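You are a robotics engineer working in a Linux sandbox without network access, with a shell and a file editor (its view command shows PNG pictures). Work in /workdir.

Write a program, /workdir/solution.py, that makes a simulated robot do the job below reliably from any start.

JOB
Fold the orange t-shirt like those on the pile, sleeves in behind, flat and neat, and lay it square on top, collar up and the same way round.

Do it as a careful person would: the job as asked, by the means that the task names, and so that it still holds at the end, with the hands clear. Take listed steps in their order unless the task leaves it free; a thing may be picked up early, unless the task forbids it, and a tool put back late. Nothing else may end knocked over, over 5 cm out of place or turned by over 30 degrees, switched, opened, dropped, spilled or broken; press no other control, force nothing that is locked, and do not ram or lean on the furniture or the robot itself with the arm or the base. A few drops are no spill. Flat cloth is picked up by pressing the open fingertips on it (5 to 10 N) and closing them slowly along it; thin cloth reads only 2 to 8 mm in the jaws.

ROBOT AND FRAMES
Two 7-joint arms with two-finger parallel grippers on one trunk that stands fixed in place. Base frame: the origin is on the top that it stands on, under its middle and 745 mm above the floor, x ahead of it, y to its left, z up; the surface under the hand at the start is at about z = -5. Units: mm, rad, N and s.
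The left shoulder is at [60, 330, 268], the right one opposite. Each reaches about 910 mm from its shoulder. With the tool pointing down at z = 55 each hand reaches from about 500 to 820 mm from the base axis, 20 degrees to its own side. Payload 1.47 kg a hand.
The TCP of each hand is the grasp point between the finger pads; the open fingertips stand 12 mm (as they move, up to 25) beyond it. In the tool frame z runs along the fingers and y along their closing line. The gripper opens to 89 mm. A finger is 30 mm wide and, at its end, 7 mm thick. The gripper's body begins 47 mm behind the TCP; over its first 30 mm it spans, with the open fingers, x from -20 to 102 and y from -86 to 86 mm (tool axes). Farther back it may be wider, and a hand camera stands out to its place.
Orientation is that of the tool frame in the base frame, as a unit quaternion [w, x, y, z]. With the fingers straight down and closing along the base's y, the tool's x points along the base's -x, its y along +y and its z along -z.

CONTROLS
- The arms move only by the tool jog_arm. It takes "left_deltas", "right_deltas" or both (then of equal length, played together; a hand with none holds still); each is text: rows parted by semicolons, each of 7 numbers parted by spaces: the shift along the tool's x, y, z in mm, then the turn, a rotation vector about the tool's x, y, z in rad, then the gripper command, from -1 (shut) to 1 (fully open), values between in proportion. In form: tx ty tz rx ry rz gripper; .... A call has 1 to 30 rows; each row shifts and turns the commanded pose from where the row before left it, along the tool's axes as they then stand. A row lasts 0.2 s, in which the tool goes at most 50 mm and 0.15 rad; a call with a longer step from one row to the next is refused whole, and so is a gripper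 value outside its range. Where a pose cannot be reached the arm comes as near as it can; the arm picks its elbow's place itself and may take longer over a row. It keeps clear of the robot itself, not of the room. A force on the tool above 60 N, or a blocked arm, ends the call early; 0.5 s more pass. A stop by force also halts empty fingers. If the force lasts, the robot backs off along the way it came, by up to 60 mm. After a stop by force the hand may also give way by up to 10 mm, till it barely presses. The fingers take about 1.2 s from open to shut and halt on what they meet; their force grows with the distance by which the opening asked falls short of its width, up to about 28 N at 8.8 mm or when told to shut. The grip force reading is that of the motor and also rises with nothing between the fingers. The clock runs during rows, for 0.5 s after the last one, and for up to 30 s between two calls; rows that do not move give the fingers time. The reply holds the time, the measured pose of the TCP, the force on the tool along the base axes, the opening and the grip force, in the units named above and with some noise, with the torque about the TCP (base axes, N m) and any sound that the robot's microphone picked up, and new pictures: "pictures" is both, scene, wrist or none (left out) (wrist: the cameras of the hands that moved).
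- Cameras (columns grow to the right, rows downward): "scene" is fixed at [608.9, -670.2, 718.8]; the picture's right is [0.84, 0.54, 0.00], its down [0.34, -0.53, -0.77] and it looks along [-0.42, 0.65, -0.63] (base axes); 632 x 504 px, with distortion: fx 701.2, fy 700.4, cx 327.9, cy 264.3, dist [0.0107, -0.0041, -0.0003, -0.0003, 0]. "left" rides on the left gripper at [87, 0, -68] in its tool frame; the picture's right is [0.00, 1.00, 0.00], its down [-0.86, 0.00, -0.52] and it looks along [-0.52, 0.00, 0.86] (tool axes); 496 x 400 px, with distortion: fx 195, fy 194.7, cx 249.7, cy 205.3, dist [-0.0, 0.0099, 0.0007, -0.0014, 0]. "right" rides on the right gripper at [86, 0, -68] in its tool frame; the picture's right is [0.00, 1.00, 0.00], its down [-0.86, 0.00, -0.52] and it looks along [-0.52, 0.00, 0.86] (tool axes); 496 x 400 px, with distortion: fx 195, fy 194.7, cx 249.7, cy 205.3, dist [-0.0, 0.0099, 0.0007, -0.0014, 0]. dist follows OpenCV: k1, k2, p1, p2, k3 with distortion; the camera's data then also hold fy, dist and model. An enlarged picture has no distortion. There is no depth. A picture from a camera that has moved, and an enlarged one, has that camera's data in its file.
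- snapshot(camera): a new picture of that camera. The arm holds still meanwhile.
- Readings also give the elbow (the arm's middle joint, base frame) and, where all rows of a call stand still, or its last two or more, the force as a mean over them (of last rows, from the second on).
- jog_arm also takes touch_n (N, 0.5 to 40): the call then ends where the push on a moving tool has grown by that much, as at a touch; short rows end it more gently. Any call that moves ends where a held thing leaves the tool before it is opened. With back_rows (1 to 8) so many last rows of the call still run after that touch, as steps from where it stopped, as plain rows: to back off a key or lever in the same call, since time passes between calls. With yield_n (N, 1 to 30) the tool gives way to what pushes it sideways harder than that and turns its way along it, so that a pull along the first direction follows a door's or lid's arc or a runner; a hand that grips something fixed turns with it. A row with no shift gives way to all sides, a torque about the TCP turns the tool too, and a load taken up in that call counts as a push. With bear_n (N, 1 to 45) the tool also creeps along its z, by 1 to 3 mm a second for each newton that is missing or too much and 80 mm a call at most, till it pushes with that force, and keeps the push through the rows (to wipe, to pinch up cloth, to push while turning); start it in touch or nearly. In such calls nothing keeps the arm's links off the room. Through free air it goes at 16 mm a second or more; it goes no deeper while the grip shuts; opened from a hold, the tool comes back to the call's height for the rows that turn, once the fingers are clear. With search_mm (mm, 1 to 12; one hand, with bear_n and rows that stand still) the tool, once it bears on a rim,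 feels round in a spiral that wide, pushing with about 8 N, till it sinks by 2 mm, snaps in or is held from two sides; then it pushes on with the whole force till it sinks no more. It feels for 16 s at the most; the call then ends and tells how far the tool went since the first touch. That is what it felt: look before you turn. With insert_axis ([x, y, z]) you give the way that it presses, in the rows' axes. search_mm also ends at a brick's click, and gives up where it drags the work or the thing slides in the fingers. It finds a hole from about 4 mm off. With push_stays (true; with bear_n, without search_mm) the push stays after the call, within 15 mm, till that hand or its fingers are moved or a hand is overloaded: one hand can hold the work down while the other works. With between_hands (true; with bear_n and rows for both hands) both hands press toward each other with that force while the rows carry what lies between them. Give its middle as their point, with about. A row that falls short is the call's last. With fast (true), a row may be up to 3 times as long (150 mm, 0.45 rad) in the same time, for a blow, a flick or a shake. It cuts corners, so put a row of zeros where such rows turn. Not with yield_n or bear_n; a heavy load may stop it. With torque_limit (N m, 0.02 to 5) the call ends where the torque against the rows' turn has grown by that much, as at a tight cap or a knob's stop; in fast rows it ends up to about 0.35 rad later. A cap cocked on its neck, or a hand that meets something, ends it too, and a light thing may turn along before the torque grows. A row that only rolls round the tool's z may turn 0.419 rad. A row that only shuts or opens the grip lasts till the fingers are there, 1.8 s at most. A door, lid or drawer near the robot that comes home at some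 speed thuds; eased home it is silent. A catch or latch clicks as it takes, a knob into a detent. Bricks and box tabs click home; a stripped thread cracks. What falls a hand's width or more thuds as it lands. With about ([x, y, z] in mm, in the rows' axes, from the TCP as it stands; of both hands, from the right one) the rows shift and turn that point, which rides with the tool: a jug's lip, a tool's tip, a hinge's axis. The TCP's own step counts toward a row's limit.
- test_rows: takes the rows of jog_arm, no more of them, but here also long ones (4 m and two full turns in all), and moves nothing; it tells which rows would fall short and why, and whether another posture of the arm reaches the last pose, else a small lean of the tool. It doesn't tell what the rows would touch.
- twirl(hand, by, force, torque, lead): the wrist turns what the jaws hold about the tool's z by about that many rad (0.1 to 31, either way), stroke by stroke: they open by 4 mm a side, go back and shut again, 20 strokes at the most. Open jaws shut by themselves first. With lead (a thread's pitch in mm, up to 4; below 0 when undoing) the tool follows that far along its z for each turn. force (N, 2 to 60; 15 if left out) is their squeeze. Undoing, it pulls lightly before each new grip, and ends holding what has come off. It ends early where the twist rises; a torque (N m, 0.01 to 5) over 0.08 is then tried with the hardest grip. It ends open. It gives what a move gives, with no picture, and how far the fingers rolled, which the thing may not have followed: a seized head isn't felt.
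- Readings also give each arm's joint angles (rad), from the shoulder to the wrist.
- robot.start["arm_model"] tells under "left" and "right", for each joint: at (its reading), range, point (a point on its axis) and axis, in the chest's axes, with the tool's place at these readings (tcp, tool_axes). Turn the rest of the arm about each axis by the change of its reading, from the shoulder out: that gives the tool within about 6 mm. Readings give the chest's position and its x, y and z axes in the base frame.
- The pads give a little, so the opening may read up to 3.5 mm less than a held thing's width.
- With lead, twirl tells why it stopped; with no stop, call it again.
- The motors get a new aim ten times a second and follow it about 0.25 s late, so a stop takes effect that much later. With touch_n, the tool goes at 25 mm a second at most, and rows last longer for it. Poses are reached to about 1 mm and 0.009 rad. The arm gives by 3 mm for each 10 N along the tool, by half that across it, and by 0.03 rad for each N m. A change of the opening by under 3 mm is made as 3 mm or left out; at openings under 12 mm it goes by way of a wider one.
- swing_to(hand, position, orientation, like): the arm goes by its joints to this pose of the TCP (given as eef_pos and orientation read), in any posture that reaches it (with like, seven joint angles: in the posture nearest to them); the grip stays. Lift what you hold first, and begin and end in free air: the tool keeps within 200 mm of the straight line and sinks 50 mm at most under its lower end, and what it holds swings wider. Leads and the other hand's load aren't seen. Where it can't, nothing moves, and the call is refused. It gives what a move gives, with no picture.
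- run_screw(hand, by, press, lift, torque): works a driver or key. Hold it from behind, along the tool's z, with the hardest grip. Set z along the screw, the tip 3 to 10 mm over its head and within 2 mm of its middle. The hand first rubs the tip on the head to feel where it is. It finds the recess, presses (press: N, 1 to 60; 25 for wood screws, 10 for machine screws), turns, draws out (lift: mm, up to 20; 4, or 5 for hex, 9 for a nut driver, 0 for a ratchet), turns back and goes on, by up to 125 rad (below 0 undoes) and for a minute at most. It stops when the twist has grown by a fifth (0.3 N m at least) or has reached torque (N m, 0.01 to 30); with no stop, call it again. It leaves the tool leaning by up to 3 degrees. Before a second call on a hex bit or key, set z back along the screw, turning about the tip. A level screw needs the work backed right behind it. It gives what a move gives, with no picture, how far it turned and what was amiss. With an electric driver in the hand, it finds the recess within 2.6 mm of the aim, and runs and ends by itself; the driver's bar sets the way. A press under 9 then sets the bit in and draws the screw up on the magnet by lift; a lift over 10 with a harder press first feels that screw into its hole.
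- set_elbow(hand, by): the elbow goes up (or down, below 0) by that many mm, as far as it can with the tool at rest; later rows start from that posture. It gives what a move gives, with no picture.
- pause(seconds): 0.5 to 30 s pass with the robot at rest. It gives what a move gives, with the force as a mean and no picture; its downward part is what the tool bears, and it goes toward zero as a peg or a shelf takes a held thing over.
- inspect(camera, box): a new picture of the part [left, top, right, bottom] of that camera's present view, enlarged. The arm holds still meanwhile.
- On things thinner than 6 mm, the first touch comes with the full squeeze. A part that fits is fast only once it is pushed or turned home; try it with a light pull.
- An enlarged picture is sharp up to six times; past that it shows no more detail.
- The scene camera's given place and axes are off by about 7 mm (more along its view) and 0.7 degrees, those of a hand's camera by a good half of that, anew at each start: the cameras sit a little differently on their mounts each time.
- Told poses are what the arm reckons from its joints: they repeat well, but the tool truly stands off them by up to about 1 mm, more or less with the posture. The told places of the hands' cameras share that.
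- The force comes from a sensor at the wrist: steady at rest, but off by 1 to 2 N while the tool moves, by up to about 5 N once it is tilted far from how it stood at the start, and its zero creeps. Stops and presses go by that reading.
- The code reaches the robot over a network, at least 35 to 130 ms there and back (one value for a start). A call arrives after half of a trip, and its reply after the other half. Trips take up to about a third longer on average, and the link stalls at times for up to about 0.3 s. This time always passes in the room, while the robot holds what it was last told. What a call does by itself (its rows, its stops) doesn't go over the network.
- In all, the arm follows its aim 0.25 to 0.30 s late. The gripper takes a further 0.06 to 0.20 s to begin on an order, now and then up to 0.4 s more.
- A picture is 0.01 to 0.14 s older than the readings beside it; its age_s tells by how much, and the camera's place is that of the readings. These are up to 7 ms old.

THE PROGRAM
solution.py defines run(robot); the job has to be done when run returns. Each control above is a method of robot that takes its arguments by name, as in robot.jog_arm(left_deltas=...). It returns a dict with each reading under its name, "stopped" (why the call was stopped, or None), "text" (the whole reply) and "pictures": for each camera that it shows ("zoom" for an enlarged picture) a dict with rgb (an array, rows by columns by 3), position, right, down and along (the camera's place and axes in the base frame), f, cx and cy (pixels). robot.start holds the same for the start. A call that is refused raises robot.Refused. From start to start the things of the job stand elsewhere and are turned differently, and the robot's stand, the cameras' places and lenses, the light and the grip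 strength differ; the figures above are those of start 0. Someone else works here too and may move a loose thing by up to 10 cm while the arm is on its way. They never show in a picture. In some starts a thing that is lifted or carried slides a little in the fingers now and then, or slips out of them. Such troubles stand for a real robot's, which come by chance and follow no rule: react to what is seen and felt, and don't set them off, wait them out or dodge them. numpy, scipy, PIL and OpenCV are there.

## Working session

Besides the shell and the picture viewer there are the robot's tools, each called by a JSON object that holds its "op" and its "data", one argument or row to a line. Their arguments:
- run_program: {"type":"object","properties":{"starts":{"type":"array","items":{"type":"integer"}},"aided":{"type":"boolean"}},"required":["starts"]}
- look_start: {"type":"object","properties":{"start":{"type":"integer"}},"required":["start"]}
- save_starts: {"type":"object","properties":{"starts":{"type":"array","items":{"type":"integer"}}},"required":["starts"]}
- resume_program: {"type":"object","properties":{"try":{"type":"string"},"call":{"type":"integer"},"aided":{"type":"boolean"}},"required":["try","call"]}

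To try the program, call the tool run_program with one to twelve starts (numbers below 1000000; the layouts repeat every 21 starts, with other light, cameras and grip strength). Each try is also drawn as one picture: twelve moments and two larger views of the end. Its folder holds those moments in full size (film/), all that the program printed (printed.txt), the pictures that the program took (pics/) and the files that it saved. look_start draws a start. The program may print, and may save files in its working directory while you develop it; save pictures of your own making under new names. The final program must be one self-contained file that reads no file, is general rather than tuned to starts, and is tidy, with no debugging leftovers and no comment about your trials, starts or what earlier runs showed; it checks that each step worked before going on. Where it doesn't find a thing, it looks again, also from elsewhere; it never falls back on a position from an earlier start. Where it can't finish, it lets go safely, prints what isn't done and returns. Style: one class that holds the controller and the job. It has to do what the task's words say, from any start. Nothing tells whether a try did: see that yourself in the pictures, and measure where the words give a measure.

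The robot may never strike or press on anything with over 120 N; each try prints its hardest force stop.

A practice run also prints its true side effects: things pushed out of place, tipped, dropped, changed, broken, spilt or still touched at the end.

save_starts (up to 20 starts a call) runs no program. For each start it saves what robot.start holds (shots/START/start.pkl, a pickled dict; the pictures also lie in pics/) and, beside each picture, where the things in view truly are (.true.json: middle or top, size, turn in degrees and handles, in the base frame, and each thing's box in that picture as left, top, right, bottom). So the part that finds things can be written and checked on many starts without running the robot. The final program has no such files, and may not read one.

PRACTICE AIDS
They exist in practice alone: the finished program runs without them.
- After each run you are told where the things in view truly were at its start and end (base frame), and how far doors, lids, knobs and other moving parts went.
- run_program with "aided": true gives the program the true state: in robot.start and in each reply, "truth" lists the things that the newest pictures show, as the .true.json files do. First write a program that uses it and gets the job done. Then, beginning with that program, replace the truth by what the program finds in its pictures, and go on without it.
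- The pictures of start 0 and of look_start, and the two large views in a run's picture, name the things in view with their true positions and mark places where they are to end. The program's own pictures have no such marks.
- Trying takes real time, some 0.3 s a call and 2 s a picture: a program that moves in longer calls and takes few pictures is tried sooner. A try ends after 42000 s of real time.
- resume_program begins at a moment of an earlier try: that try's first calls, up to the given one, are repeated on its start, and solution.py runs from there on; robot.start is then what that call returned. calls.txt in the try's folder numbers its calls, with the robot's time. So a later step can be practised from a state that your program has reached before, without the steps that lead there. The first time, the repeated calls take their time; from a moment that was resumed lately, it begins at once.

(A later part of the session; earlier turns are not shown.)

```bash
cd /workdir && cat src/e_job.py
```

```text
    def see_shirt(self, places, height=4.0):
        """Looks where the shirt should be, and on until all of it shows. Returns the last map."""
        for _ in range(4):
            cells, warmth = self.look(places, height)
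            outline = outline_of(cells, warmth > 0.45)
            if outline is None:
                outline = self.find_shirt(self.survey())
            elif depth_in(cv2.convexHull(places.astype(np.float32)), outline[::5]).min() > -35:
                break
            places = outline + 20 * unit(outline - centroid(outline))
        else:
            raise RuntimeError("the orange shirt does not come into full view")
        inside = depth_in(outline[::4], cells[::4, ::4].reshape(-1, 2)) > 6
        self.shirt = outline
        self.face_up = np.mean(warmth[::4, ::4].ravel()[inside] < 0.2) * area(outline) > 300
        return cells, warmth

    def find_shirt(self, shots):
        places, warmth = self.warmth(shots, np.array([200, 0]), 900, 10)
        outline = outline_of(places, warmth > 0.4)
        if outline is None:
            raise RuntimeError("no orange shirt is in sight")
        return outline

    def see_pile(self):
        """Measures the pile's top shirt. Its frame heads toward the collar: the curved end, away from the emblem."""
        for _ in range(4):
            places, warmth = self.look(to_base(self.pile, box(self.pile_half + 25)), self.pile_height - 10)
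            outline = outline_of(places, warmth < -0.3)
            if outline is None:
                self.find_pile(self.survey())
                continue
            pile, half = fit_box(outline, 0)
            shifted = norm(pile[:2] - self.pile[:2])
            pile, half = fit_box(outline, pile[2] + QUARTER * np.argmax(half))
            points, cells = to_frame(pile, outline), to_frame(pile, places)
            ends = points[np.abs(points[:, 1]) < 0.7 * half[1], 0]
            emblem = cells[(outside_box(cells, half) < -20) & (warmth > -0.15), 0]
            collar_ahead = np.ptp(ends[ends > 0]) - np.ptp(ends[ends < 0]) > np.mean([0, *emblem])
            self.pile, self.pile_half = pile + (0, 0, 0 if collar_ahead else np.pi), half + 3
            self.pile_shape = to_frame(self.pile, outline)
            if shifted < 30:
                return
        raise RuntimeError("the pile does not come into full view")

    # ---------------------------------------------------------------- planning

    def site_costs(self, frames, footprint, pairs, wanted):
        """What frames cost by their heading, by how a footprint lies in them, and roughly by the hands' reach."""
        middle, frames = centroid(footprint), frames[:, None]
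        cost = (5 * np.abs(wrap(frames[..., 2] - wanted)) + 0.02 * norm(to_base(frames, middle) - (380, 0)))[:, 0]
        for share, weight in ((1, 0.08), (0.8, 0.4), (0.5, 1.2)):
            ring = to_base(frames, along_outline(middle + share * (footprint - middle), 45))
            cost += (weight * cramp(self.on_table(ring) / 2 + 12) + 0.3 * cramp(self.to_things(ring))).sum(1)
        for pair in pairs:
            spots = to_base(frames, pair)
            reaches = norm(spots - self.shoulder[:, None, None, :2])
            left, right = cramp(np.minimum((reaches - 170) / 2, (820 - reaches) / 4))
            to_walls = np.min(self.walls[:, 2] - spots @ self.walls[:, :2].T, axis=2, initial=1e3)
            cost += np.minimum(left + right[:, ::-1], right + left[:, ::-1])[:, 0] / 2
            cost += cramp(np.minimum(to_walls - 60, norm(spots) - 85)).sum(1) / 2
        return cost

    def site(self, footprint, pairs, tests, wanted, known=()):
        """The cost and the frame of the place where a footprint lies freely and the arms have room for their jobs.

        The footprint and the pairs of places that the hands must reach together are given in that frame, which
        should head as wanted. Each test tells what one of the jobs costs in each of several frames.
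        """
        frames = mesh(np.arange(0, 700, 30.0), np.arange(-540, 541, 30.0), np.arange(32) * np.pi / 16).reshape(-1, 3)
        found = [(np.inf, None)]
        for count, spacing in ((30, 90), (90, 60), (40, 25), (40, 18), (30, 12), (30, 8), (30, 5)):
            if spacing < 50:
                leaders = np.repeat([frame for _, frame in found[:spacing // 3]], 30, axis=0)
                frames = leaders + self.random.normal(0, spacing, leaders.shape) * (1.3, 1.3, 0.006)
            rough, spots = self.site_costs(frames, footprint, pairs, wanted), to_base(frames[:, None], np.vstack(pairs))
            batch, known, best = list(known), (), found[0][0]
            rough[rough > best - 5] = np.inf
            if spacing < 50:
                rough += self.random.uniform(0, 60, len(rough))
            while len(batch) < count and np.isfinite(rough).any():
                batch.append(frames[rough.argmin()])
                rough[norm(spots - spots[rough.argmin()]).max(1) < spacing] = np.inf
            frames, batch = frames[rough < 400], np.reshape(batch, (-1, 3))
            cost = self.site_costs(batch, footprint, pairs, wanted)
            for test in tests:
                if len(batch):
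                    cost += test(batch)
                    cost, batch = cost[cost < best + 120], batch[cost < best + 120]
            found = sorted([*found, *zip(cost, batch)], key=lambda option: option[0])
        return found[0]

    def crease(self):
        """How far from the shirt's middle its sides are folded in; it spreads a little once it is doubled."""
        return self.pile_half[1] - 6

    def shape(self, folds):
        """The outline that the shirt should have after so many folds, in the frame of its hem."""
        if folds == 3:
            return along_outline(box((LENGTH / 4, self.pile_half[1])) + (LENGTH / 4 - 20, 0), 4)
        outline = along_outline(SHIRT, 4)
        for side in SIDES[:folds]:
            outline = along_outline(outline[side * outline[:, 1] < self.crease() + 2], 4)
        return outline

    def next_fold(self, folds, outline, frame):
        """The job that makes the next fold in a shirt that has some outline in the frame of its hem."""
        if folds == 2:
            return placed(frame, fold_down(outline))
        places = to_base(frame, outline)
        places -= np.maximum(places @ self.edges[:, :2].T - self.edges[:, 2] + 14, 0) @ self.edges[:, :2]
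        return placed(frame, fold_side(to_frame(frame, places), SIDES[folds] * self.crease()))

    def trial(self, job, leeway):
        """The test for a site that plans a job, which is given as a function of the frame."""
        return lambda frames: [plan[0] for plan in self.assign([job(frame) for frame in frames], leeway)]

    def folding_site(self, arrival, departure, known=()):
        """The cost and the frame of the best place to fold the shirt.

        Arrival gives the job that lays it in a frame, and departure is the test for what follows the folding.
        """
        def overhang(frames):
            room = self.on_table(to_base(frames[:, None], [*CORNERS, SLEEVE, SLEEVE * (1, -1)]))
            return 3 * cramp(room + (15, 15, 55, 55)).sum(1)

        folds = [self.trial(partial(self.next_fold, count, self.shape(count)), 0.8) for count in range(3)]
        pairs = [CORNERS, CORNERS + (LENGTH + 50, 0), np.array([HEM, SLEEVE]), np.array([HEM, SLEEVE]) * (1, -1)]
        tests = [overhang, self.trial(arrival, 1.0), *folds, departure]
        return self.site(SHIRT * (1.05, 1), pairs, tests, self.pile[2] + np.pi, known)

    def staging_site(self, footprint, pair, arrival, onward, known=()):
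        """The cost and the frame of the best place to lay the shirt face up, to be turned over onto the onward site."""
        tests = [arrival, self.trial(lambda frame: hang_by_hem(frame, to_base(frame, CORNERS), onward, True), 0.7)]
        return self.site(footprint, [CORNERS, pair], tests, onward[2] + np.pi, known)

    def floor(self, frame):
        """The height on which the folded shirt lies in a frame."""
        return (self.pile_height + 2) * self.on_pile(frame[:2])

    def with_pile(self, frame):
        """A copy of the controller, to plan as if the pile stood in some frame."""
        planner = copy.copy(self)
        planner.pile = frame
        return planner

    def plan_push(self, start, goal):
        beyond = goal + np.r_[25 * unit(goal[:2] - start[:2]), 0]
        return self.with_pile(beyond).assign([push(self.pile_half, start, goal)], 0.3, 0.05)[0]

    def landing_cost(self, frame):
        job = placed(frame, set_down(sides_of(self.pile_shape), self.pile_height))
        return min(self.with_pile(frame).assign([job], 3, 0.05)[0][0] for _ in range(2))

    def berths(self):
        """The pile's frame and those to which it can be slid, and what it costs to lay the shirt on it in each."""
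        frames, costs = [self.pile], [2 * self.landing_cost(self.pile)]
        for side, skew, length in itertools.product(range(4), (0, -0.2, 0.2), range(50, 251, 50)):
            goal = np.r_[to_base(self.pile, length * toward(side * QUARTER + skew)), self.pile[2]]
            swept = to_base(np.linspace(self.pile, goal, 6)[1:, None], self.pile_shape[::10]).reshape(-1, 2)
            room = np.min([self.to_stands(swept), self.on_table(swept) + 10, -depth_in(self.shirt, swept) - 15])
            if room > 8:
                pushes = self.plan_push(self.pile, goal)[0] + self.plan_push(goal, self.pile)[0]
                frames.append(goal)
                costs.append(50 + 0.2 * length + 50 * abs(skew) + 1.5 * pushes + 2 * (cramp(room) + self.landing_cost(goal)))
        return np.array(frames), np.array(costs)

    def departure(self, frames):
        """What it costs to get the shirt onto the pile from each of some frames in which it is folded."""
        packets = np.c_[to_base(frames, centroid(self.shape(3))), frames[:, 2] + np.pi]
        return np.minimum([plan[0] for plan in self.carries(packets, along_outline(box(self.pile_half), 10))], 120)

    def carries(self, packets, outline, bias=0.0):
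        """For each of some frames, the plan to carry a folded shirt of some outline from there onto the pile.

        The shirt goes round the arms' stands, and turns by the angle that is nearest to a bias.
        """
        edges, top, jobs = sides_of(outline), self.floor(self.pile), []
        for packet in packets:
            goal = np.r_[self.pile[:2], wrap(self.pile[2], packet[2] + bias)]
            jobs.append(carry(placed(packet, pick_up(edges, self.floor(packet), top + 96)),
                              placed(goal, set_down(edges, top))))
            aloft = jobs[-1][len(SCOOP) + 1:][:4]
            off = aloft[..., :2].mean(1, keepdims=True) - self.shoulder[:, :2]
            beyond = np.sqrt(np.maximum(330 ** 2 - off[..., 1] ** 2, 120 ** 2)) - off[..., 0]
            aloft[..., 0] += beyond.max(1, initial=0, keepdims=True)
        return self.assign(jobs, np.clip(np.arange(len(jobs[0])) * 0.6 - 2.4, 0.3, 3), 0.05)

    def best_carry(self, packet, outline):
        return min((self.carries([packet], outline, bias)[0] for bias in (1, -1) * 2), key=lambda plan: plan[0])

    def best_drag(self, packet, outline):
        """The plan and the goal of a drag to where both hands get at the folded shirt."""
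        jobs, goals, costs = [], [], []
        for angle, length, turn in itertools.product((np.pi, QUARTER, -QUARTER), (60, 120, 180, 240), (0, -0.3, 0.3)):
            edge = edge_of(outline, angle)
            shift = length * toward(angle + turn / 2) + turned(edge[:2], turn) - edge[:2]
            goals.append(np.r_[to_base(packet, shift), packet[2] + turn])
            jobs.append(drag(edge, packet, goals[-1]))
            swept = to_base(np.linspace(packet, goals[-1], 4)[1:, None], outline[::10])
            room = min(self.to_things(swept).min() + 15, self.on_table(swept).min() + 25)
            costs.append(3 * cramp(room) + 0.05 * length + 25 * (angle != np.pi) + 6000 * abs(turn) / length)
        plans = self.assign(jobs, 0.3)
        costs = np.add(costs, [plan[0] for plan in plans])
        likely = np.argsort(costs + [plan[0] / 2 for plan in self.carries(goals, outline)])[:6]
        best = min(likely, key=lambda option: costs[option] + self.best_carry(goals[option], outline)[0])
        return plans[best], goals[best]

    # ---------------------------------------------------------------- handling cloth

    def on_pile(self, place):
        return self.to_pile(place) < -10

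    def reach_for(self, plan):
        """Brings the hands over the places where a plan begins. Returns their tracks."""
        _, room, tracks = plan
        if room < -8:
            raise RuntimeError("the arms have no room for the next step")
        self.approach(tracks)
        self.under_way = tracks
        return tracks

    def take_hold(self, job, leeway):
        """Pinches the cloth where a job begins. Returns the rest of each hand's track."""
        job[:3, :, 2] += self.pile_height * self.on_pile(job[0, :, :2])
        tracks = self.reach_for(self.assign([job], leeway)[0])
        empty = list(tracks)
        for wider in (0, 12, 26):
            spots = {hand: tracks[hand][1] + way((0, 0), 0, 0, opening=wider) for hand in empty}
            self.move({hand: [raised(spot, spot[2] + 25), spot] for hand, spot in spots.items()}, step=30)
            self.move({hand: shutting(spot, tracks[hand][2, :2]) for hand, spot in spots.items()}, bear_n=7)
            empty = [hand for hand in tracks if not self.holds(hand)]
            if not empty:
                return {hand: track[2:] for hand, track in tracks.items()}
            self.move({hand: [opened(self.state[hand], 26)] for hand in empty})
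        raise RuntimeError("the fingers did not catch the cloth")

    def holds(self, hand):
        return 1.4 < self.read(hand, "opening") < 18

    def let_go(self):
        """Lays what the hands hold back by the way that they came, opens them and lifts them clear."""
        def try_move(tracks):
            try:
                self.move(tracks)
            except RuntimeError as trouble:
                print(f"While letting go: {trouble}.")

        if any(self.holds(hand) for hand in self.under_way):
            ways = {hand: subdivide(track[2:], 4) for hand, track in self.under_way.items()}
            nearest = np.argmin(sum(norm(ways[hand][:, :3] - self.state[hand][:3]) for hand in ways))
            try_move({hand: opened(ways[hand][max(nearest - 1, 0)::-1], self.state[hand][6]) for hand in ways})
        self.under_way = {}
        try_move({hand: [opened(state, max(state[6], 40))] for hand, state in enumerate(self.state)})
        try_move({hand: [raised(state, HOVER + self.pile_height)] for hand, state in enumerate(self.state)})

    def attempt(self, step, *arguments):
        """Runs a step, and lets go safely if it fails. Tells whether it went through."""
        try:
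            step(*arguments)
            return True
        except RuntimeError as trouble:
            print(f"Trouble in {step.__name__}: {trouble}.")
            self.let_go()
            return False

    # ---------------------------------------------------------------- the job

    def get_ready(self):
        """Finds the table, the pile and the shirt, and feels the heights of the first two."""
        shots = self.survey()
        self.read_room(shots)
        self.shirt = self.find_shirt(shots)
        places = mesh(np.arange(200, 600, 25.0), np.arange(-400, 401, 25.0)).reshape(-1, 2)
        free = np.min([self.on_table(places), self.to_things(places), -depth_in(self.shirt, places)], axis=0)
        level = self.touch(places[np.argmax(np.minimum(free, 130) - 0.1 * norm(places - (400, 0)))], 60, -25)
        self.table_z += level
        self.state = [self.read_state(hand) for hand in HANDS]
        self.read_room(shots)
        self.pile_height = self.touch(self.pile[:2], 90, 10)
        self.see_pile()

    def slide_pile(self, goal):
        """Pushes the pile to a frame, unless it stands there, and sees how far it went."""
        for _ in range(3):
            start, load, stacked = self.pile, to_frame(self.pile, self.shirt), self.on_pile(centroid(self.shirt))
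            if norm(goal[:2] - start[:2]) < 20:
                return
            goal = np.r_[goal[:2], wrap(goal[2], start[2])]
            (hand, track), = self.reach_for(self.plan_push(start, goal)).items()
            track[:, 2] += 30 * norm(self.lean(hand, track) - track)
            self.move({hand: track[1:]}, step=20)
            self.pile = goal
            if stacked:
                self.see_shirt(to_base(goal, load), self.floor(goal) + 10)
                self.pile = fit_points(load, self.shirt, np.r_[centroid(self.shirt) - turned(centroid(load), goal[2]), goal[2]])
            else:
                self.see_pile()
            self.slid += np.r_[self.pile[:2] - start[:2], wrap(self.pile[2] - start[2])]
        raise RuntimeError("the pile does not slide to where it should stand")

    def make_room(self):
        """Slides the pile along if it leaves too little room for folding, or if a hand can't reach it."""
        def crowding(frames):
            cloth = to_base(frames[:, None], np.vstack([along_outline(SHIRT, 45), SHIRT * (0.5, 0.3) + (100, 0)]))
            room = outside_box(to_frame(berths[:, None, None], cloth), self.pile_half)
            return costs[:, None] + cramp(room - 20).sum(2)

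        berths, costs = self.berths()
        bare_table = self.with_pile(self.pile + (1e4, 0, 0))
        _, site = bare_table.folding_site(lay_by_hem, lambda frames: crowding(frames).min(0))
        self.slide_pile(berths[crowding(site[None]).argmin()])

    def lies_as(self, folds):
        """Whether the shirt, as last seen, lies as it should after so many folds. If so, its frame is kept."""
        shape = self.shape(folds)
        body = shape[np.abs(shape[:, 1]) < HEM[1] + 3]
        guess = self.frame + np.r_[centroid(self.shirt) - to_base(self.frame, centroid(shape)), 0]
        frame = fit_points(body[self.on_table(to_base(guess, body)) > 15], self.shirt, guess)
        body = to_base(frame, body)
        missing = -depth_in(self.shirt, body[self.on_table(body) > 5]).min()
        surplus = -depth_in(shape, to_frame(frame, self.shirt[::2])).min()
        if missing > 32 or surplus > (28, 65, 65, 26)[folds] or self.on_table(body).min() < -40 or self.face_up != (folds == 3):
            return False
        self.frame = frame
        return True

    def trail_out(self, site):
        """Draws the heap out by its most jutting tip. Returns its two ends, the one that was held first."""
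        middle = centroid(self.shirt)
        tip = self.shirt[np.argmax(norm(self.shirt - middle))]
        inward = heading(middle - tip)
        spot, ends = tip + 12 * toward(inward), np.array([(440, 0), (10, 0)])
        tests = [self.trial(lambda frame: hang_by_ends(to_base(frame, ends), site), 2.0),
                 self.trial(partial(trail, spot, inward), 2.5)]
        footprint = np.array([(-20, 0), (40, 100), (300, 70), (480, 0), (300, -70), (40, -100)])
        _, lane = self.site(footprint, [ends], tests, site[2] + QUARTER)
        self.move(self.take_hold(trail(spot, inward, lane), 2.5))
        self.see_shirt(to_base(lane, box((250, 140)) + (230, 0)))
        held = outermost(self.shirt, toward(lane[2]))
        return [held, self.shirt[np.argmax(norm(self.shirt - held))]]

    def free_hem(self, onward):
        """Hangs the shirt by two tips, and by others in turn, till they are the sleeves and the hem falls free."""
        tips, footprint = np.array([(320, 225), (320, -225)]), np.array([(0, 180), (300, 200), (300, -200), (0, -180)])
        arrival = self.trial(lambda frame: hang_by_ends(to_base(frame, tips), frame), 2.0)
        _, site = self.staging_site(footprint, tips, arrival, onward)
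        self.frame, ends = site, self.trail_out(site)
        for exchanged in (1, 0, 1, 0):
            spots = np.array([end + 10 * unit(self.shirt[norm(self.shirt - end) < 40].mean(0) - end) for end in ends])
            arrival = self.trial(partial(hang_by_ends, spots), 2.5)
            if arrival([site])[0] > 20:
                self.frame = site = self.staging_site(footprint, tips, arrival, onward, [site])[1]
            self.move(self.take_hold(hang_by_ends(spots, site), 2.5))
            self.see_shirt(to_base(site, [(-10, 200), (360, 260), (360, -260), (-10, -200)]))
            if find_hem(self.shirt, site[2]):
                self.face_up = True
                return
            ends = [outermost(self.shirt, toward(site[2] + 1.1 * side)) for side in (1, -1)]
            ends[exchanged] = outermost(self.shirt, -toward(site[2]))
        raise RuntimeError("the hem does not come free")

    def turn_over(self, hem, onward, onward_cost):
        """Lifts the shirt by its hem, shakes the sleeves down and lays it out: face down if it can, else face up."""
        cost, flip = np.inf, True
        if self.face_up:
            cost, site = self.folding_site(partial(hang_by_hem, *hem, flip=True), self.departure, [onward])
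        if cost > onward_cost + 50:
            arrival = self.trial(partial(hang_by_hem, *hem, flip=not self.face_up), 1.0)
            detour, stage = self.staging_site(SHIRT, CORNERS + (LENGTH + 50, 0), arrival, onward)
            if cost > onward_cost + detour + 20:
                site, flip = stage, not self.face_up
        tracks = self.take_hold(hang_by_hem(*hem, site, flip), 1.0)
        self.frame = site
        self.move({hand: track[:-7] for hand, track in tracks.items()})
        self.move({hand: [track[-8] - way((0, 0), 70, 0), track[-8]] * 3 for hand, track in tracks.items()},
                  step=130, turn=0.38, fast=True)
        self.move({hand: track[-7:] for hand, track in tracks.items()})
        self.see_shirt(to_base(site, SHIRT))

    def spread(self):
        """Brings the shirt to lie flat on its face."""
        cost, onward = self.folding_site(lay_by_hem, self.departure)
        self.see_shirt(self.shirt, 8)
        failures = 0
        for _ in range(8):
            hem = self.frame is not None and failures < 2 and find_hem(self.shirt, self.frame[2])
            if self.attempt(self.turn_over, hem, onward, cost) if hem else self.attempt(self.free_hem, onward):
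                failures = 0
                if hem and self.lies_as(0):
                    return
            else:
                failures += 1
                self.see_shirt(self.shirt, 8)
        raise RuntimeError("the shirt does not come to lie flat on its face")

    def fold_once(self, job):
        self.move(self.take_hold(job, 0.8), step=35)

    def fold(self):
        """Folds both sides in, tucks in what sticks out, and then folds the collar half over the hem half."""
        folds = tucks = 0
        for _ in range(10):
            outline, side = to_frame(self.frame, self.shirt), SIDES[folds - 1]
            tip = outline[np.argmax(np.abs(outline[:, 1]))] if folds == 2 else outermost(outline, (0, side))
            if tucks < 2 * folds and abs(tip[1]) > self.crease() + 14:
                job, goal, tucks = placed(self.frame, tuck(tip, np.sign(tip[1]) * self.crease())), folds, tucks + 1
            else:
                job, goal = self.next_fold(folds, outline, self.frame), folds + 1
            goal = goal if self.attempt(self.fold_once, job) else folds
            self.see_shirt(to_base(self.frame, self.shape(goal)), (4, 8, 8, 14)[goal])
            if self.lies_as(folds + 1):
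                folds += 1
            elif not self.lies_as(folds):
                break
            if folds == 3:
                return
        raise RuntimeError("a fold did not come out neatly")

    def packet(self):
        """The frame of the folded shirt, heading toward its collar, and its half size, which must be the pile's."""
        packet, half = fit_box(self.shirt, self.frame[2] + np.pi)
        if not self.lies_as(3) or np.abs(half - self.pile_half).max() > 12.5:
            raise RuntimeError("the folded shirt is out of shape")
        return packet, half

    def shift(self, plan):
        """Scoops the folded shirt up and moves it as planned. A hand that leans far keeps its lower finger clear."""
        tracks = self.reach_for(plan)
        for hand, track in tracks.items():
            track[:, 2] += (track[:, 6] / 2 + 6) * np.maximum(np.sin(norm(self.lean(hand, track)[:, 4:6])) - 0.41, 0)
        self.move({hand: [*subdivide(track[1:4], 4), track[4]] for hand, track in tracks.items()})
        if not all(map(self.holds, tracks)):
            raise RuntimeError("the fingers did not catch the folded shirt")
        self.move({hand: track[5:] for hand, track in tracks.items()}, step=32)

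    def see_packet(self, frame):
        """Looks at the folded shirt, which should lie in a frame, and at what shows of the pile under it."""
        cells, warmth = self.see_shirt(to_base(frame, box(self.pile_half + 10)), self.floor(frame) + 10)
        rim = outline_of(cells, (warmth > 0.45) | (warmth < -0.3))
        bare = to_frame(self.pile, rim[depth_in(self.shirt, rim) < -8])
        if self.floor(centroid(self.shirt)) != self.floor(frame):
            self.see_shirt(self.shirt, self.floor(centroid(self.shirt)) + 10)
        elif self.floor(frame) and len(bare) > 30:
            back = fit_points(bare, self.pile_shape, np.zeros(3))
            self.pile = np.r_[to_base(self.pile, to_frame(back, np.zeros(2))), self.pile[2] - back[2]]

    def stack(self):
        """Lays the folded shirt on the pile, and lays it anew while it doesn't lie square."""
        packet, _ = self.packet()
        self.see_pile()
        if self.landing_cost(self.pile) > 70:
            berths, costs = self.berths()
            self.attempt(self.slide_pile, berths[costs.argmin()])
        for tolerance in (20, 20, 22, 24, 24, 24):
            outline = to_frame(packet, self.shirt)
            plan, goal = self.best_carry(packet, outline), self.pile
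            if plan[1] < 0 and not self.on_pile(packet[:2]):
                plan, goal = self.best_drag(packet, outline)
            if self.attempt(self.shift, plan):
                packet, self.frame[2] = goal, goal[2] + np.pi
            self.see_packet(packet)
            packet, half = self.packet()
            if np.abs(to_frame(self.pile, to_base(packet, box(half))) - box(self.pile_half)).max() < tolerance:
                return
        raise RuntimeError("the folded shirt does not come to lie square on the pile")

    def fold_and_stack(self):
        self.spread()
        self.fold()
        self.stack()

    def do_job(self):
        if not any(self.attempt(self.get_ready) for _ in range(3)):
            print("Not done: the shirt and the pile could not both be found, so nothing is folded.")
            return
        self.attempt(self.make_room)
        if any(self.attempt(self.fold_and_stack) for _ in range(ROUNDS)):
            print("Done: the orange shirt lies folded on the pile.")
        else:
            print("Not done: the orange shirt does not lie neatly folded on the pile.")
        if not any(self.attempt(self.slide_pile, self.pile - self.slid) for _ in range(3)):
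            print("Not done: the pile is not back in its place.")
```

```bash
cd /workdir && cat src/c_arm.py
```

```text
class ShirtFolder:
    """The controller of both arms and the steps of the job. A step that fails raises RuntimeError."""

    def __init__(self, robot):
        self.robot = robot
        self.reading = robot.start
        self.random = np.random.default_rng(0)
        models = [robot.start["arm_model"][name] for name in NAMES]
        self.model_angles = np.array([model["at"] for model in models])
        self.model_range = np.array([model["range"] for model in models])
        self.model_pivots = unit(np.array([model["axis"] for model in models]))
        self.model_tool = np.array([model["tool_axes"] for model in models]).swapaxes(1, 2)
        self.model_places = np.array([[*model["point"], model["tcp"]] for model in models]) + robot.start["chest position"]
        self.model_places[:, 7] += TIP * self.model_tool[..., 2]
        self.shoulder = self.model_places[:, 1]
        self.lens = [robot.start["pictures"][name] for name in NAMES]
        self.mount, self.white = np.zeros((2, 6)), np.zeros((2, 2))
        self.table_z, self.pile_height = -5.0, 40.0
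        self.edges = self.walls = np.zeros((0, 3))
        self.pile = self.pile_half = self.pile_shape = None
        self.slid = np.zeros(3)
        self.shirt = self.frame = self.face_up = None
        self.under_way = {}
        self.state = [self.read_state(hand) for hand in HANDS]

    # ---------------------------------------------------------------- the arms' geometry, for arrays of hands too

    def azimuth(self, hand, place):
        return heading(place[..., :2] - self.shoulder[hand, :2])

    def tips(self, track):
        return track[..., :3] + self.table_z * UP

    def chain(self, hand, joints):
        """At some joint angles: the places of the joints and fingertips, the joints' axes and the tool's axes."""
        turns = rotations((joints - self.model_angles[hand])[..., None] * self.model_pivots[hand])
        for joint in range(1, 7):
            turns[..., joint, :, :] = turns[..., joint - 1, :, :] @ turns[..., joint, :, :]
        links = dot(turns, np.diff(self.model_places[hand], axis=-2)[..., None, :])
        places = self.shoulder[hand][..., None, :] + np.cumsum(np.insert(links, 0, 0, axis=-2), axis=-2)
        return places, dot(turns, self.model_pivots[hand][..., None, :]), turns[..., 6, :, :] @ self.model_tool[hand]

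    def follow(self, hand, joints, tips, axes, free=np.ones((7, 1))):
        """The joint angles one step on toward a pose, by the least motion of the free joints, as the robot picks it."""
        places, pivots, tool = self.chain(hand, joints)
        miss = np.concatenate([(tips - places[..., 7, :]) / 300, np.cross(tool, axes, axis=-2).sum(-1) / 2], -1)
        effects = np.concatenate([np.cross(pivots, places[..., 7:, :] - places[..., :7, :]) / 300, pivots], -1) * free
        step = (effects @ np.linalg.solve(effects.swapaxes(-1, -2) @ effects + 1e-3 * np.eye(6), miss[..., None]))[..., 0]
        return joints + step / np.maximum(norm(step) / 0.7, 1)[..., None]

    def posture(self, hand, waypoints):
        """The joint angles with which an arm takes up waypoints, its elbow up."""
        joints = np.zeros_like(waypoints[..., :7]) + (0, -0.2, 0, 1.9, 0, 1.3, 0)
        joints[..., 0] = -SIDES[hand] * self.azimuth(hand, waypoints) - waypoints[..., 7]
        joints[..., 2] = waypoints[..., 7]
        joints[..., 6] = SIDES[hand] * (waypoints[..., 3] - self.azimuth(hand, waypoints))
        axes = tool_axes(self.lean(hand, waypoints))
        for _ in range(6):
            joints = self.follow(hand, joints, self.tips(waypoints), axes, np.arange(7)[:, None] != 2)
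        return joints

    def lean(self, hand, track):
        """The track with the tool leant toward or away from the shoulder as far as reaching it takes."""
        track, out = track.copy(), toward(self.azimuth(hand, track))
        tips = self.tips(track) - self.shoulder[hand]
        for _ in range(7):
            angle, outward = norm(track[..., 4:6]), dot(track[..., 4:6], out)
            level = norm(tips[..., :2] - TOOL * np.sinc(angle / np.pi)[..., None] * track[..., 4:6]) - WRIST * np.cos(outward)
            rise = tips[..., 2] + TOOL * np.cos(angle) - WRIST * np.sin(outward)
            nearest, farthest = (np.sqrt(np.maximum(span ** 2 - rise ** 2, 110 ** 2)) for span in (160, 628))
            track[..., 4:6] += np.clip((level - np.clip(level, nearest, farthest)) / TOOL, -0.2, 0.2)[..., None] * out
        return track

    def body(self, hand, joints, opening):
        """The centres of the balls around an arm, and the room that it has to fixed things."""
        places, pivots, tool = self.chain(hand, joints)
        balls = HAND_BALLS[:, :3] + np.multiply.outer(opening, HAND_BALLS[:, 4:] * (0, 1, 0))
        joint, link, along, inward, _ = ARM_BALLS.T
        off = (pivots[..., link, :] * along[:, None] + pivots[..., joint, :] * inward[:, None]) * SIDES[hand][..., None, None]
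        centres = np.concatenate([places[..., 7:, :] + balls @ tool.swapaxes(-1, -2), places[..., joint, :] - off], -2)
        own, other = self.shoulder[hand][..., None, :], self.shoulder[1 - hand][..., None, :]
        heights, order = centres[..., 2] - self.table_z + 12, np.arange(len(RADII))
        gaps = [np.where(order > 1, heights, np.inf),
                np.maximum(self.to_pile(centres[..., :2]), heights - self.pile_height) + 8,
                np.where(order < len(HAND_BALLS), to_rod(centres, own * (1 - UP), own) - 75, np.inf),
                *(to_rod(centres, *ends) - radius for *ends, radius in ((other * (1 - UP), other, 75), *TRUNK)),
                *(wall[2] - centres[..., :2] @ wall[:2] - 20 for wall in self.walls)]
        return centres, (np.min(gaps, 0) - RADII).min(-1)

    def sweep(self, hand, track):
        """What body gives, for an arm that plays a track; nearing a joint's limit or a lock counts as a lack of room."""
        legs = np.abs(np.diff(track, axis=0))
        sizes = np.maximum(norm(legs[..., :3]) / 50, legs[..., 3] / 0.35)
        joints = [self.posture(hand, track[0])]
        track = self.lean(hand, subdivide(track, [int(size.max()) + 1 for size in sizes]))
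        for tips, axes in zip(self.tips(track)[1:], tool_axes(track)[1:]):
            joints.append(self.follow(hand, joints[-1], tips, axes))
        joints = np.array(joints)
        centres, room = self.body(hand, joints, track[..., 6])
        to_limits = np.minimum(joints - self.model_range[hand, :, 0], self.model_range[hand, :, 1] - joints).min(-1)
        to_lock = np.hypot(np.sin(joints[..., 1]), np.maximum(np.cos(joints[..., 2]), 0))
        return centres, np.min([room, 200 * to_limits - 16, 120 * to_lock - 50, 60 * joints[..., 5] + 10], axis=0)

    def rooms(self, hands, jobs, leeway):
        """For many jobs: the least room of each arm, between the arms, and around cloth that both hold.

        Leaning for the sake of reach and working low at the table's edge count as a lack of room.
        """
        centres, rooms = self.sweep(hands, jobs)
        most_lean = np.where(np.minimum.accumulate(jobs[..., 6]) > 0, 0.17, 0.55) + 0.3 * np.minimum(leeway[..., 0], 1)
        to_reach = 35 - 35 * (norm(self.lean(hands, jobs) - jobs) / most_lean) ** 1.5
        rooms = np.concatenate([rooms, to_reach, self.on_table(jobs[..., :2]) + jobs[..., 2]]).min(0)
        if hands.shape[1] == 1:
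            other = self.shoulder[1 - hands, None]
            return np.c_[rooms, (to_rod(centres, other, other + 550 * UP) - 72 - RADII).min((0, 3))]
        cloth = self.to_stands(np.linspace(jobs[..., 0, :2], jobs[..., 1, :2], 7)).min((0, 1)) + 25
        return np.c_[rooms, room_between(centres[:, :, 0], centres[:, :, 1]).min(0), cloth]

    def assign(self, jobs, leeway=1.0, twist=0.3):
        """Gives each of several like jobs to the hands that have the most room for it.

        Where room is short it tries other elbow postures and, within a leeway, turns and leans of the tools.
        Returns a plan for each job: its cost, its least room and each hand's track.
        """
        count, width, leeway = len(jobs), jobs[0].shape[1], np.reshape(leeway, (-1, 1, 1, 1))
        choices = np.tile(mesh(*[HANDS] * (width + 1)).reshape(-1, width + 1), (count, 1))
        hands, family = (choices[:, :1] + np.arange(width)) % 2, np.arange(len(choices)).reshape(count, -1)
        plain = np.repeat(np.stack(jobs, 1), family.shape[1], 1)
        roll = plain[..., 3] - self.azimuth(hands, plain)
        middle = (roll.min(0) + roll.max(0)) / 2
        turn = np.pi * (np.floor(-middle / np.pi) + choices[:, 1:])
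        plain[..., 3] += turn
        tracks, changes = plain.copy(), np.zeros((len(choices), width, 5))
        cost, room = np.full((2, len(choices)), np.inf)
        tried, trials = family.ravel(), changes.copy()
        for content in [2] * (4 + 8 // count) + [25] * (24 // count ** 2):
            varied = plain[:, tried]
            varied[..., 4:6] *= 1 - np.minimum(0.5 * leeway * np.abs(trials[..., 3:4]), 1)
            varied[..., 3:6] += leeway * trials[..., :3] * (twist, 0.12, 0.12)
            varied[..., 7] = 0.7 * trials[..., 4]
            rooms = self.rooms(hands[tried], varied, leeway)
            costs = cramp(rooms).sum(1) + (trials ** 2 @ (9, 6, 6, 8, 1.2) + 0.2 * np.abs(middle + turn)[tried]).sum(1)
            for trial, which in enumerate(tried):
                if costs[trial] < cost[which]:
                    cost[which], room[which] = costs[trial], rooms[trial].min()
                    tracks[:, which], changes[which] = varied[:, trial], trials[trial]
            leaders = np.take_along_axis(family, np.argsort(cost[family])[:, :2], 1)
            tried = leaders[cost[leaders[:, 0]] > content].ravel()
            if not tried.size:
                break
            tried = np.repeat(tried, max(2, 40 // len(tried)))
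            steps = self.random.normal(0, self.random.uniform(0.2, 1.2, (len(tried), 1, 1)), changes[tried].shape)
            steps *= self.random.random(steps.shape) < 0.35
            trials = np.clip(changes[tried] + steps, -1.8, 1.8)
        return [(cost[best], room[best], dict(zip(hands[best].tolist(), tracks[:, best].swapaxes(0, 1))))
                for best in leaders[:, 0]]

    def stops(self, hand, goal):
        """Waypoints for a hand's swings: where it stands, its goal, places over these, and places where it may wait."""
        state, roll = self.state[hand], np.clip(goal[3] - self.azimuth(hand, goal), -1.6, 1.6)
        eased = way(state, state[2], state[3], elbow=np.clip(state[7], -1, 1))
        spare = np.array([way(self.shoulder[hand, :2] + reach * toward(angle), 625 - 0.3 * reach, angle + roll)
                          for reach, angles in ((215, np.linspace(-1.2, 1.6, 6)), (400, np.linspace(2, -1, 6)))
                          for angle in SIDES[hand] * angles])
        blocked = self.body(hand, self.posture(hand, spare), 0)[1] < 5
        return np.array([state, goal, raised(goal, 260), raised(eased, 200), raised(eased, 420),
                         *spare[np.argsort(blocked, kind="stable")[:9]]])

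    # ---------------------------------------------------------------- moving

    def read(self, hand, name):
        return np.array(self.reading[f"{NAMES[hand]}_{name}"], float)

    def read_pose(self, hand):
        return self.read(hand, "eef_pos"), Rotation.from_quat(np.roll(self.read(hand, "orientation"), -1)).as_matrix()

    def read_state(self, hand):
        """The waypoint at which the hand stands, its yaw unwound as the last joint is."""
        position, axes = self.read_pose(hand)
        tilt = unit(axes[:2, 2]) * np.arccos(np.clip(-axes[2, 2], -1, 1))
        yaw = heading(Rotation.from_rotvec([-tilt[1], tilt[0], 0]).apply(axes[:, 0]))
        tip, opening, joints = position + TIP * axes[:, 2], self.read(hand, "opening"), self.read(hand, "joint angles")
        yaw = wrap(yaw, self.azimuth(hand, tip) + SIDES[hand] * joints[6])
        return way(tip, tip[2] - self.table_z, yaw, tilt, opening if opening > 18 else 0, joints[2])

    def rows(self, tracks, step, turn):
        """Cuts tracks into rows of equal duration: the TCP's place, its axes and the opening at each."""
        parts = 10
        dense = {hand: self.lean(hand, subdivide(np.array([self.state[hand], *track]), parts))
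                 for hand, track in tracks.items()}
        cost = 1e-6
        for path in dense.values():
            turns = Rotation.from_matrix(tool_axes(path))
            cost = np.maximum(cost, norm(np.diff(path[:, :3], axis=0)) / step)
            cost = np.maximum(cost, (turns[:-1].inv() * turns[1:]).magnitude() / turn)
        clock = np.r_[0, np.cumsum(cost)]
        legs = [np.linspace(a, b, int(np.ceil(b - a)) + 1)[1:] for a, b in zip(clock[::parts], clock[parts::parts])]
        rows = {}
        for hand, path in dense.items():
            path = np.stack([np.interp(np.concatenate(legs), clock, column) for column in path.T], -1)
            axes = tool_axes(path)
            openings = np.repeat([waypoint[6] for waypoint in tracks[hand]], [len(leg) for leg in legs])
            rows[hand] = list(zip(self.tips(path) - TIP * axes[:, :, 2], axes, openings))
        return rows

    def deltas(self, hand, rows):
        """Rows as the text that jog_arm takes."""
        position, axes = self.read_pose(hand)
        lines = []
        for next_position, next_axes, opening in rows:
            values = [*(next_position - position) @ axes, *Rotation.from_matrix(axes.T @ next_axes).as_rotvec(),
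                      min(opening / 44.5 - 1, 1)]
            lines.append(" ".join(f"{value:.4f}" for value in values))
            position, axes = next_position, next_axes
        return ";".join(lines)

    def command(self, control, **arguments):
        """Calls a control that moves the robot, and notes where the hands then stand. A missed pinch is no fault."""
        try:
            self.reading = control(**arguments)
        except self.robot.Refused as refusal:
            raise RuntimeError(str(refusal)) from refusal
        self.state = [self.read_state(hand) for hand in HANDS]
        stopped = self.reading["stopped"]
        if stopped and not ("bear_n" in arguments and "left the tool" in stopped):
            raise RuntimeError(stopped)

    def move(self, tracks, step=42.0, turn=0.125, **options):
        """Plays the hands' tracks together from where they stand."""
        rows = self.rows(tracks, step, turn)
        for first in range(0, len(next(iter(rows.values()))), 30):
            part = {hand: listed[first:first + 30] for hand, listed in rows.items()}
            self.command(self.robot.jog_arm, **options,
                         **{NAMES[hand] + "_deltas": self.deltas(hand, part[hand]) for hand in part})
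            if "bear_n" not in options and any(norm(self.read_pose(hand)[0] - part[hand][-1][0]) > 15 for hand in part):
                raise RuntimeError("a move fell short")

    def swing(self, hand, waypoint):
        """Swings an empty hand to a waypoint. Tells whether the robot took the order."""
        axes = tool_axes(self.lean(hand, waypoint))
        try:
            self.command(self.robot.swing_to, hand=NAMES[hand], position=(self.tips(waypoint) - TIP * axes[:, 2]).tolist(),
                         orientation=np.roll(Rotation.from_matrix(axes).as_quat(), 1).tolist(),
                         like=self.posture(hand, waypoint).tolist())
        except RuntimeError as trouble:
            if not isinstance(trouble.__cause__, self.robot.Refused):
                raise
            return False
        return True

    def swing_rooms(self, hand, postures):
        """The room along an arm's swing from each of its postures to each, with the other arm in each of its own."""
        centres, room = self.body(hand, np.linspace(postures[hand][:, None], postures[hand][None], 14), self.state[hand][6])
        waiting, _ = self.body(1 - hand, postures[1 - hand], self.state[1 - hand][6])
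        tips = centres[..., :2, :].mean(-2)
        room = np.min([room, tips[..., 2] - self.table_z - 80, 200 - to_rod(tips, tips[0], tips[-1] + 1)], axis=0)
        return np.minimum(room[..., None], room_between(centres[..., None, :, :], waiting))

    def approach(self, tracks):
        """Swings the empty hands in turn to the starts of their tracks; a hand without one gets out of the way."""
        goals = [tracks[hand][0] if hand in tracks else state for hand, state in enumerate(self.state)]
        self.settle([opened(raised(state, HOVER), min(state[6], goal[6])) for state, goal in zip(self.state, goals)])
        stops = [self.stops(hand, goals[hand]) for hand in HANDS]
        postures = [np.vstack([self.read(hand, "joint angles"), self.posture(hand, stops[hand][1:])]) for hand in HANDS]
        count = len(stops[0])
        start, end, other = np.indices((count,) * 3)
        costs, final, links = np.full((count ** 2 + 1,) * 2, np.inf), [], []
        for hand, (stride, other_stride) in enumerate(((count, 1), (1, count))):
            room, turn = self.swing_rooms(hand, postures), np.abs(postures[hand][:, None] - postures[hand]).max(-1)
            free = room.min(0) > min(room[0, 0, 0, 0] - 5, -10)
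            links.append(np.array([start, end]) * stride + other * other_stride)
            costs[tuple(links[hand])] = np.where(free, 3 + turn[..., None] + cramp(room - 10).mean(0) + cramp(room).max(0), np.inf)
            if hand in tracks:
                final.append(np.where(turn[1] < 0.03, 1, np.inf))
            else:
                waiting, _ = self.body(hand, postures[hand], self.state[hand][6])
                between = room_between(self.sweep(1 - hand, tracks[1 - hand])[0][:, None], waiting).min(0)
                final.append(np.where((stops[hand][:, 2] > 400) & (between > 0), 5 * cramp(between / 3), np.inf))
        costs[:-1, -1] = np.add.outer(*final).ravel()
        here = refusals = 0
        while (onward := dijkstra(costs.T, indices=count ** 2, return_predecessors=True)[1][here]) != count ** 2:
            if onward < 0 or refusals > 12:
                raise RuntimeError("there is no free way for the arms")
            hand = int(onward // count == here // count)
            first, second = divmod(here, count)[hand], divmod(onward, count)[hand]
            if self.swing(hand, stops[hand][second]):
                here = onward
            else:
                costs[tuple(links[hand][:, first, second])] += 15
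                costs[here, onward], refusals = np.inf, refusals + 1
        self.settle([opened(state, goal[6]) for state, goal in zip(self.state, goals)])

    def settle(self, waypoints):
        """Moves each hand to a waypoint close by, unless it is there."""
        tracks = {hand: [waypoints[hand]] for hand in HANDS if norm(waypoints[hand] - self.state[hand]) > 4}
        if tracks:
            self.move(tracks)

    def touch(self, place, start, end):
        """The height at which shut fingertips, going down between two heights, touch something."""
        jobs = [np.array([[way(place, height, yaw)] for height in (start + 50, start, max(end, 0))]) for yaw in (0, QUARTER)]
        tracks = min(self.assign(jobs, 0), key=lambda plan: plan[0])[2]
        (hand, track), = tracks.items()
        self.approach(tracks)
        self.move({hand: track[1:2]})
        try:
            self.move({hand: [way(place, end, track[0, 3])]}, step=3, touch_n=3)
        except RuntimeError:
            height = self.state[hand][2]
            self.move({hand: track[:1]})
            return height
        raise RuntimeError("the fingers felt nothing where a surface should be")
```

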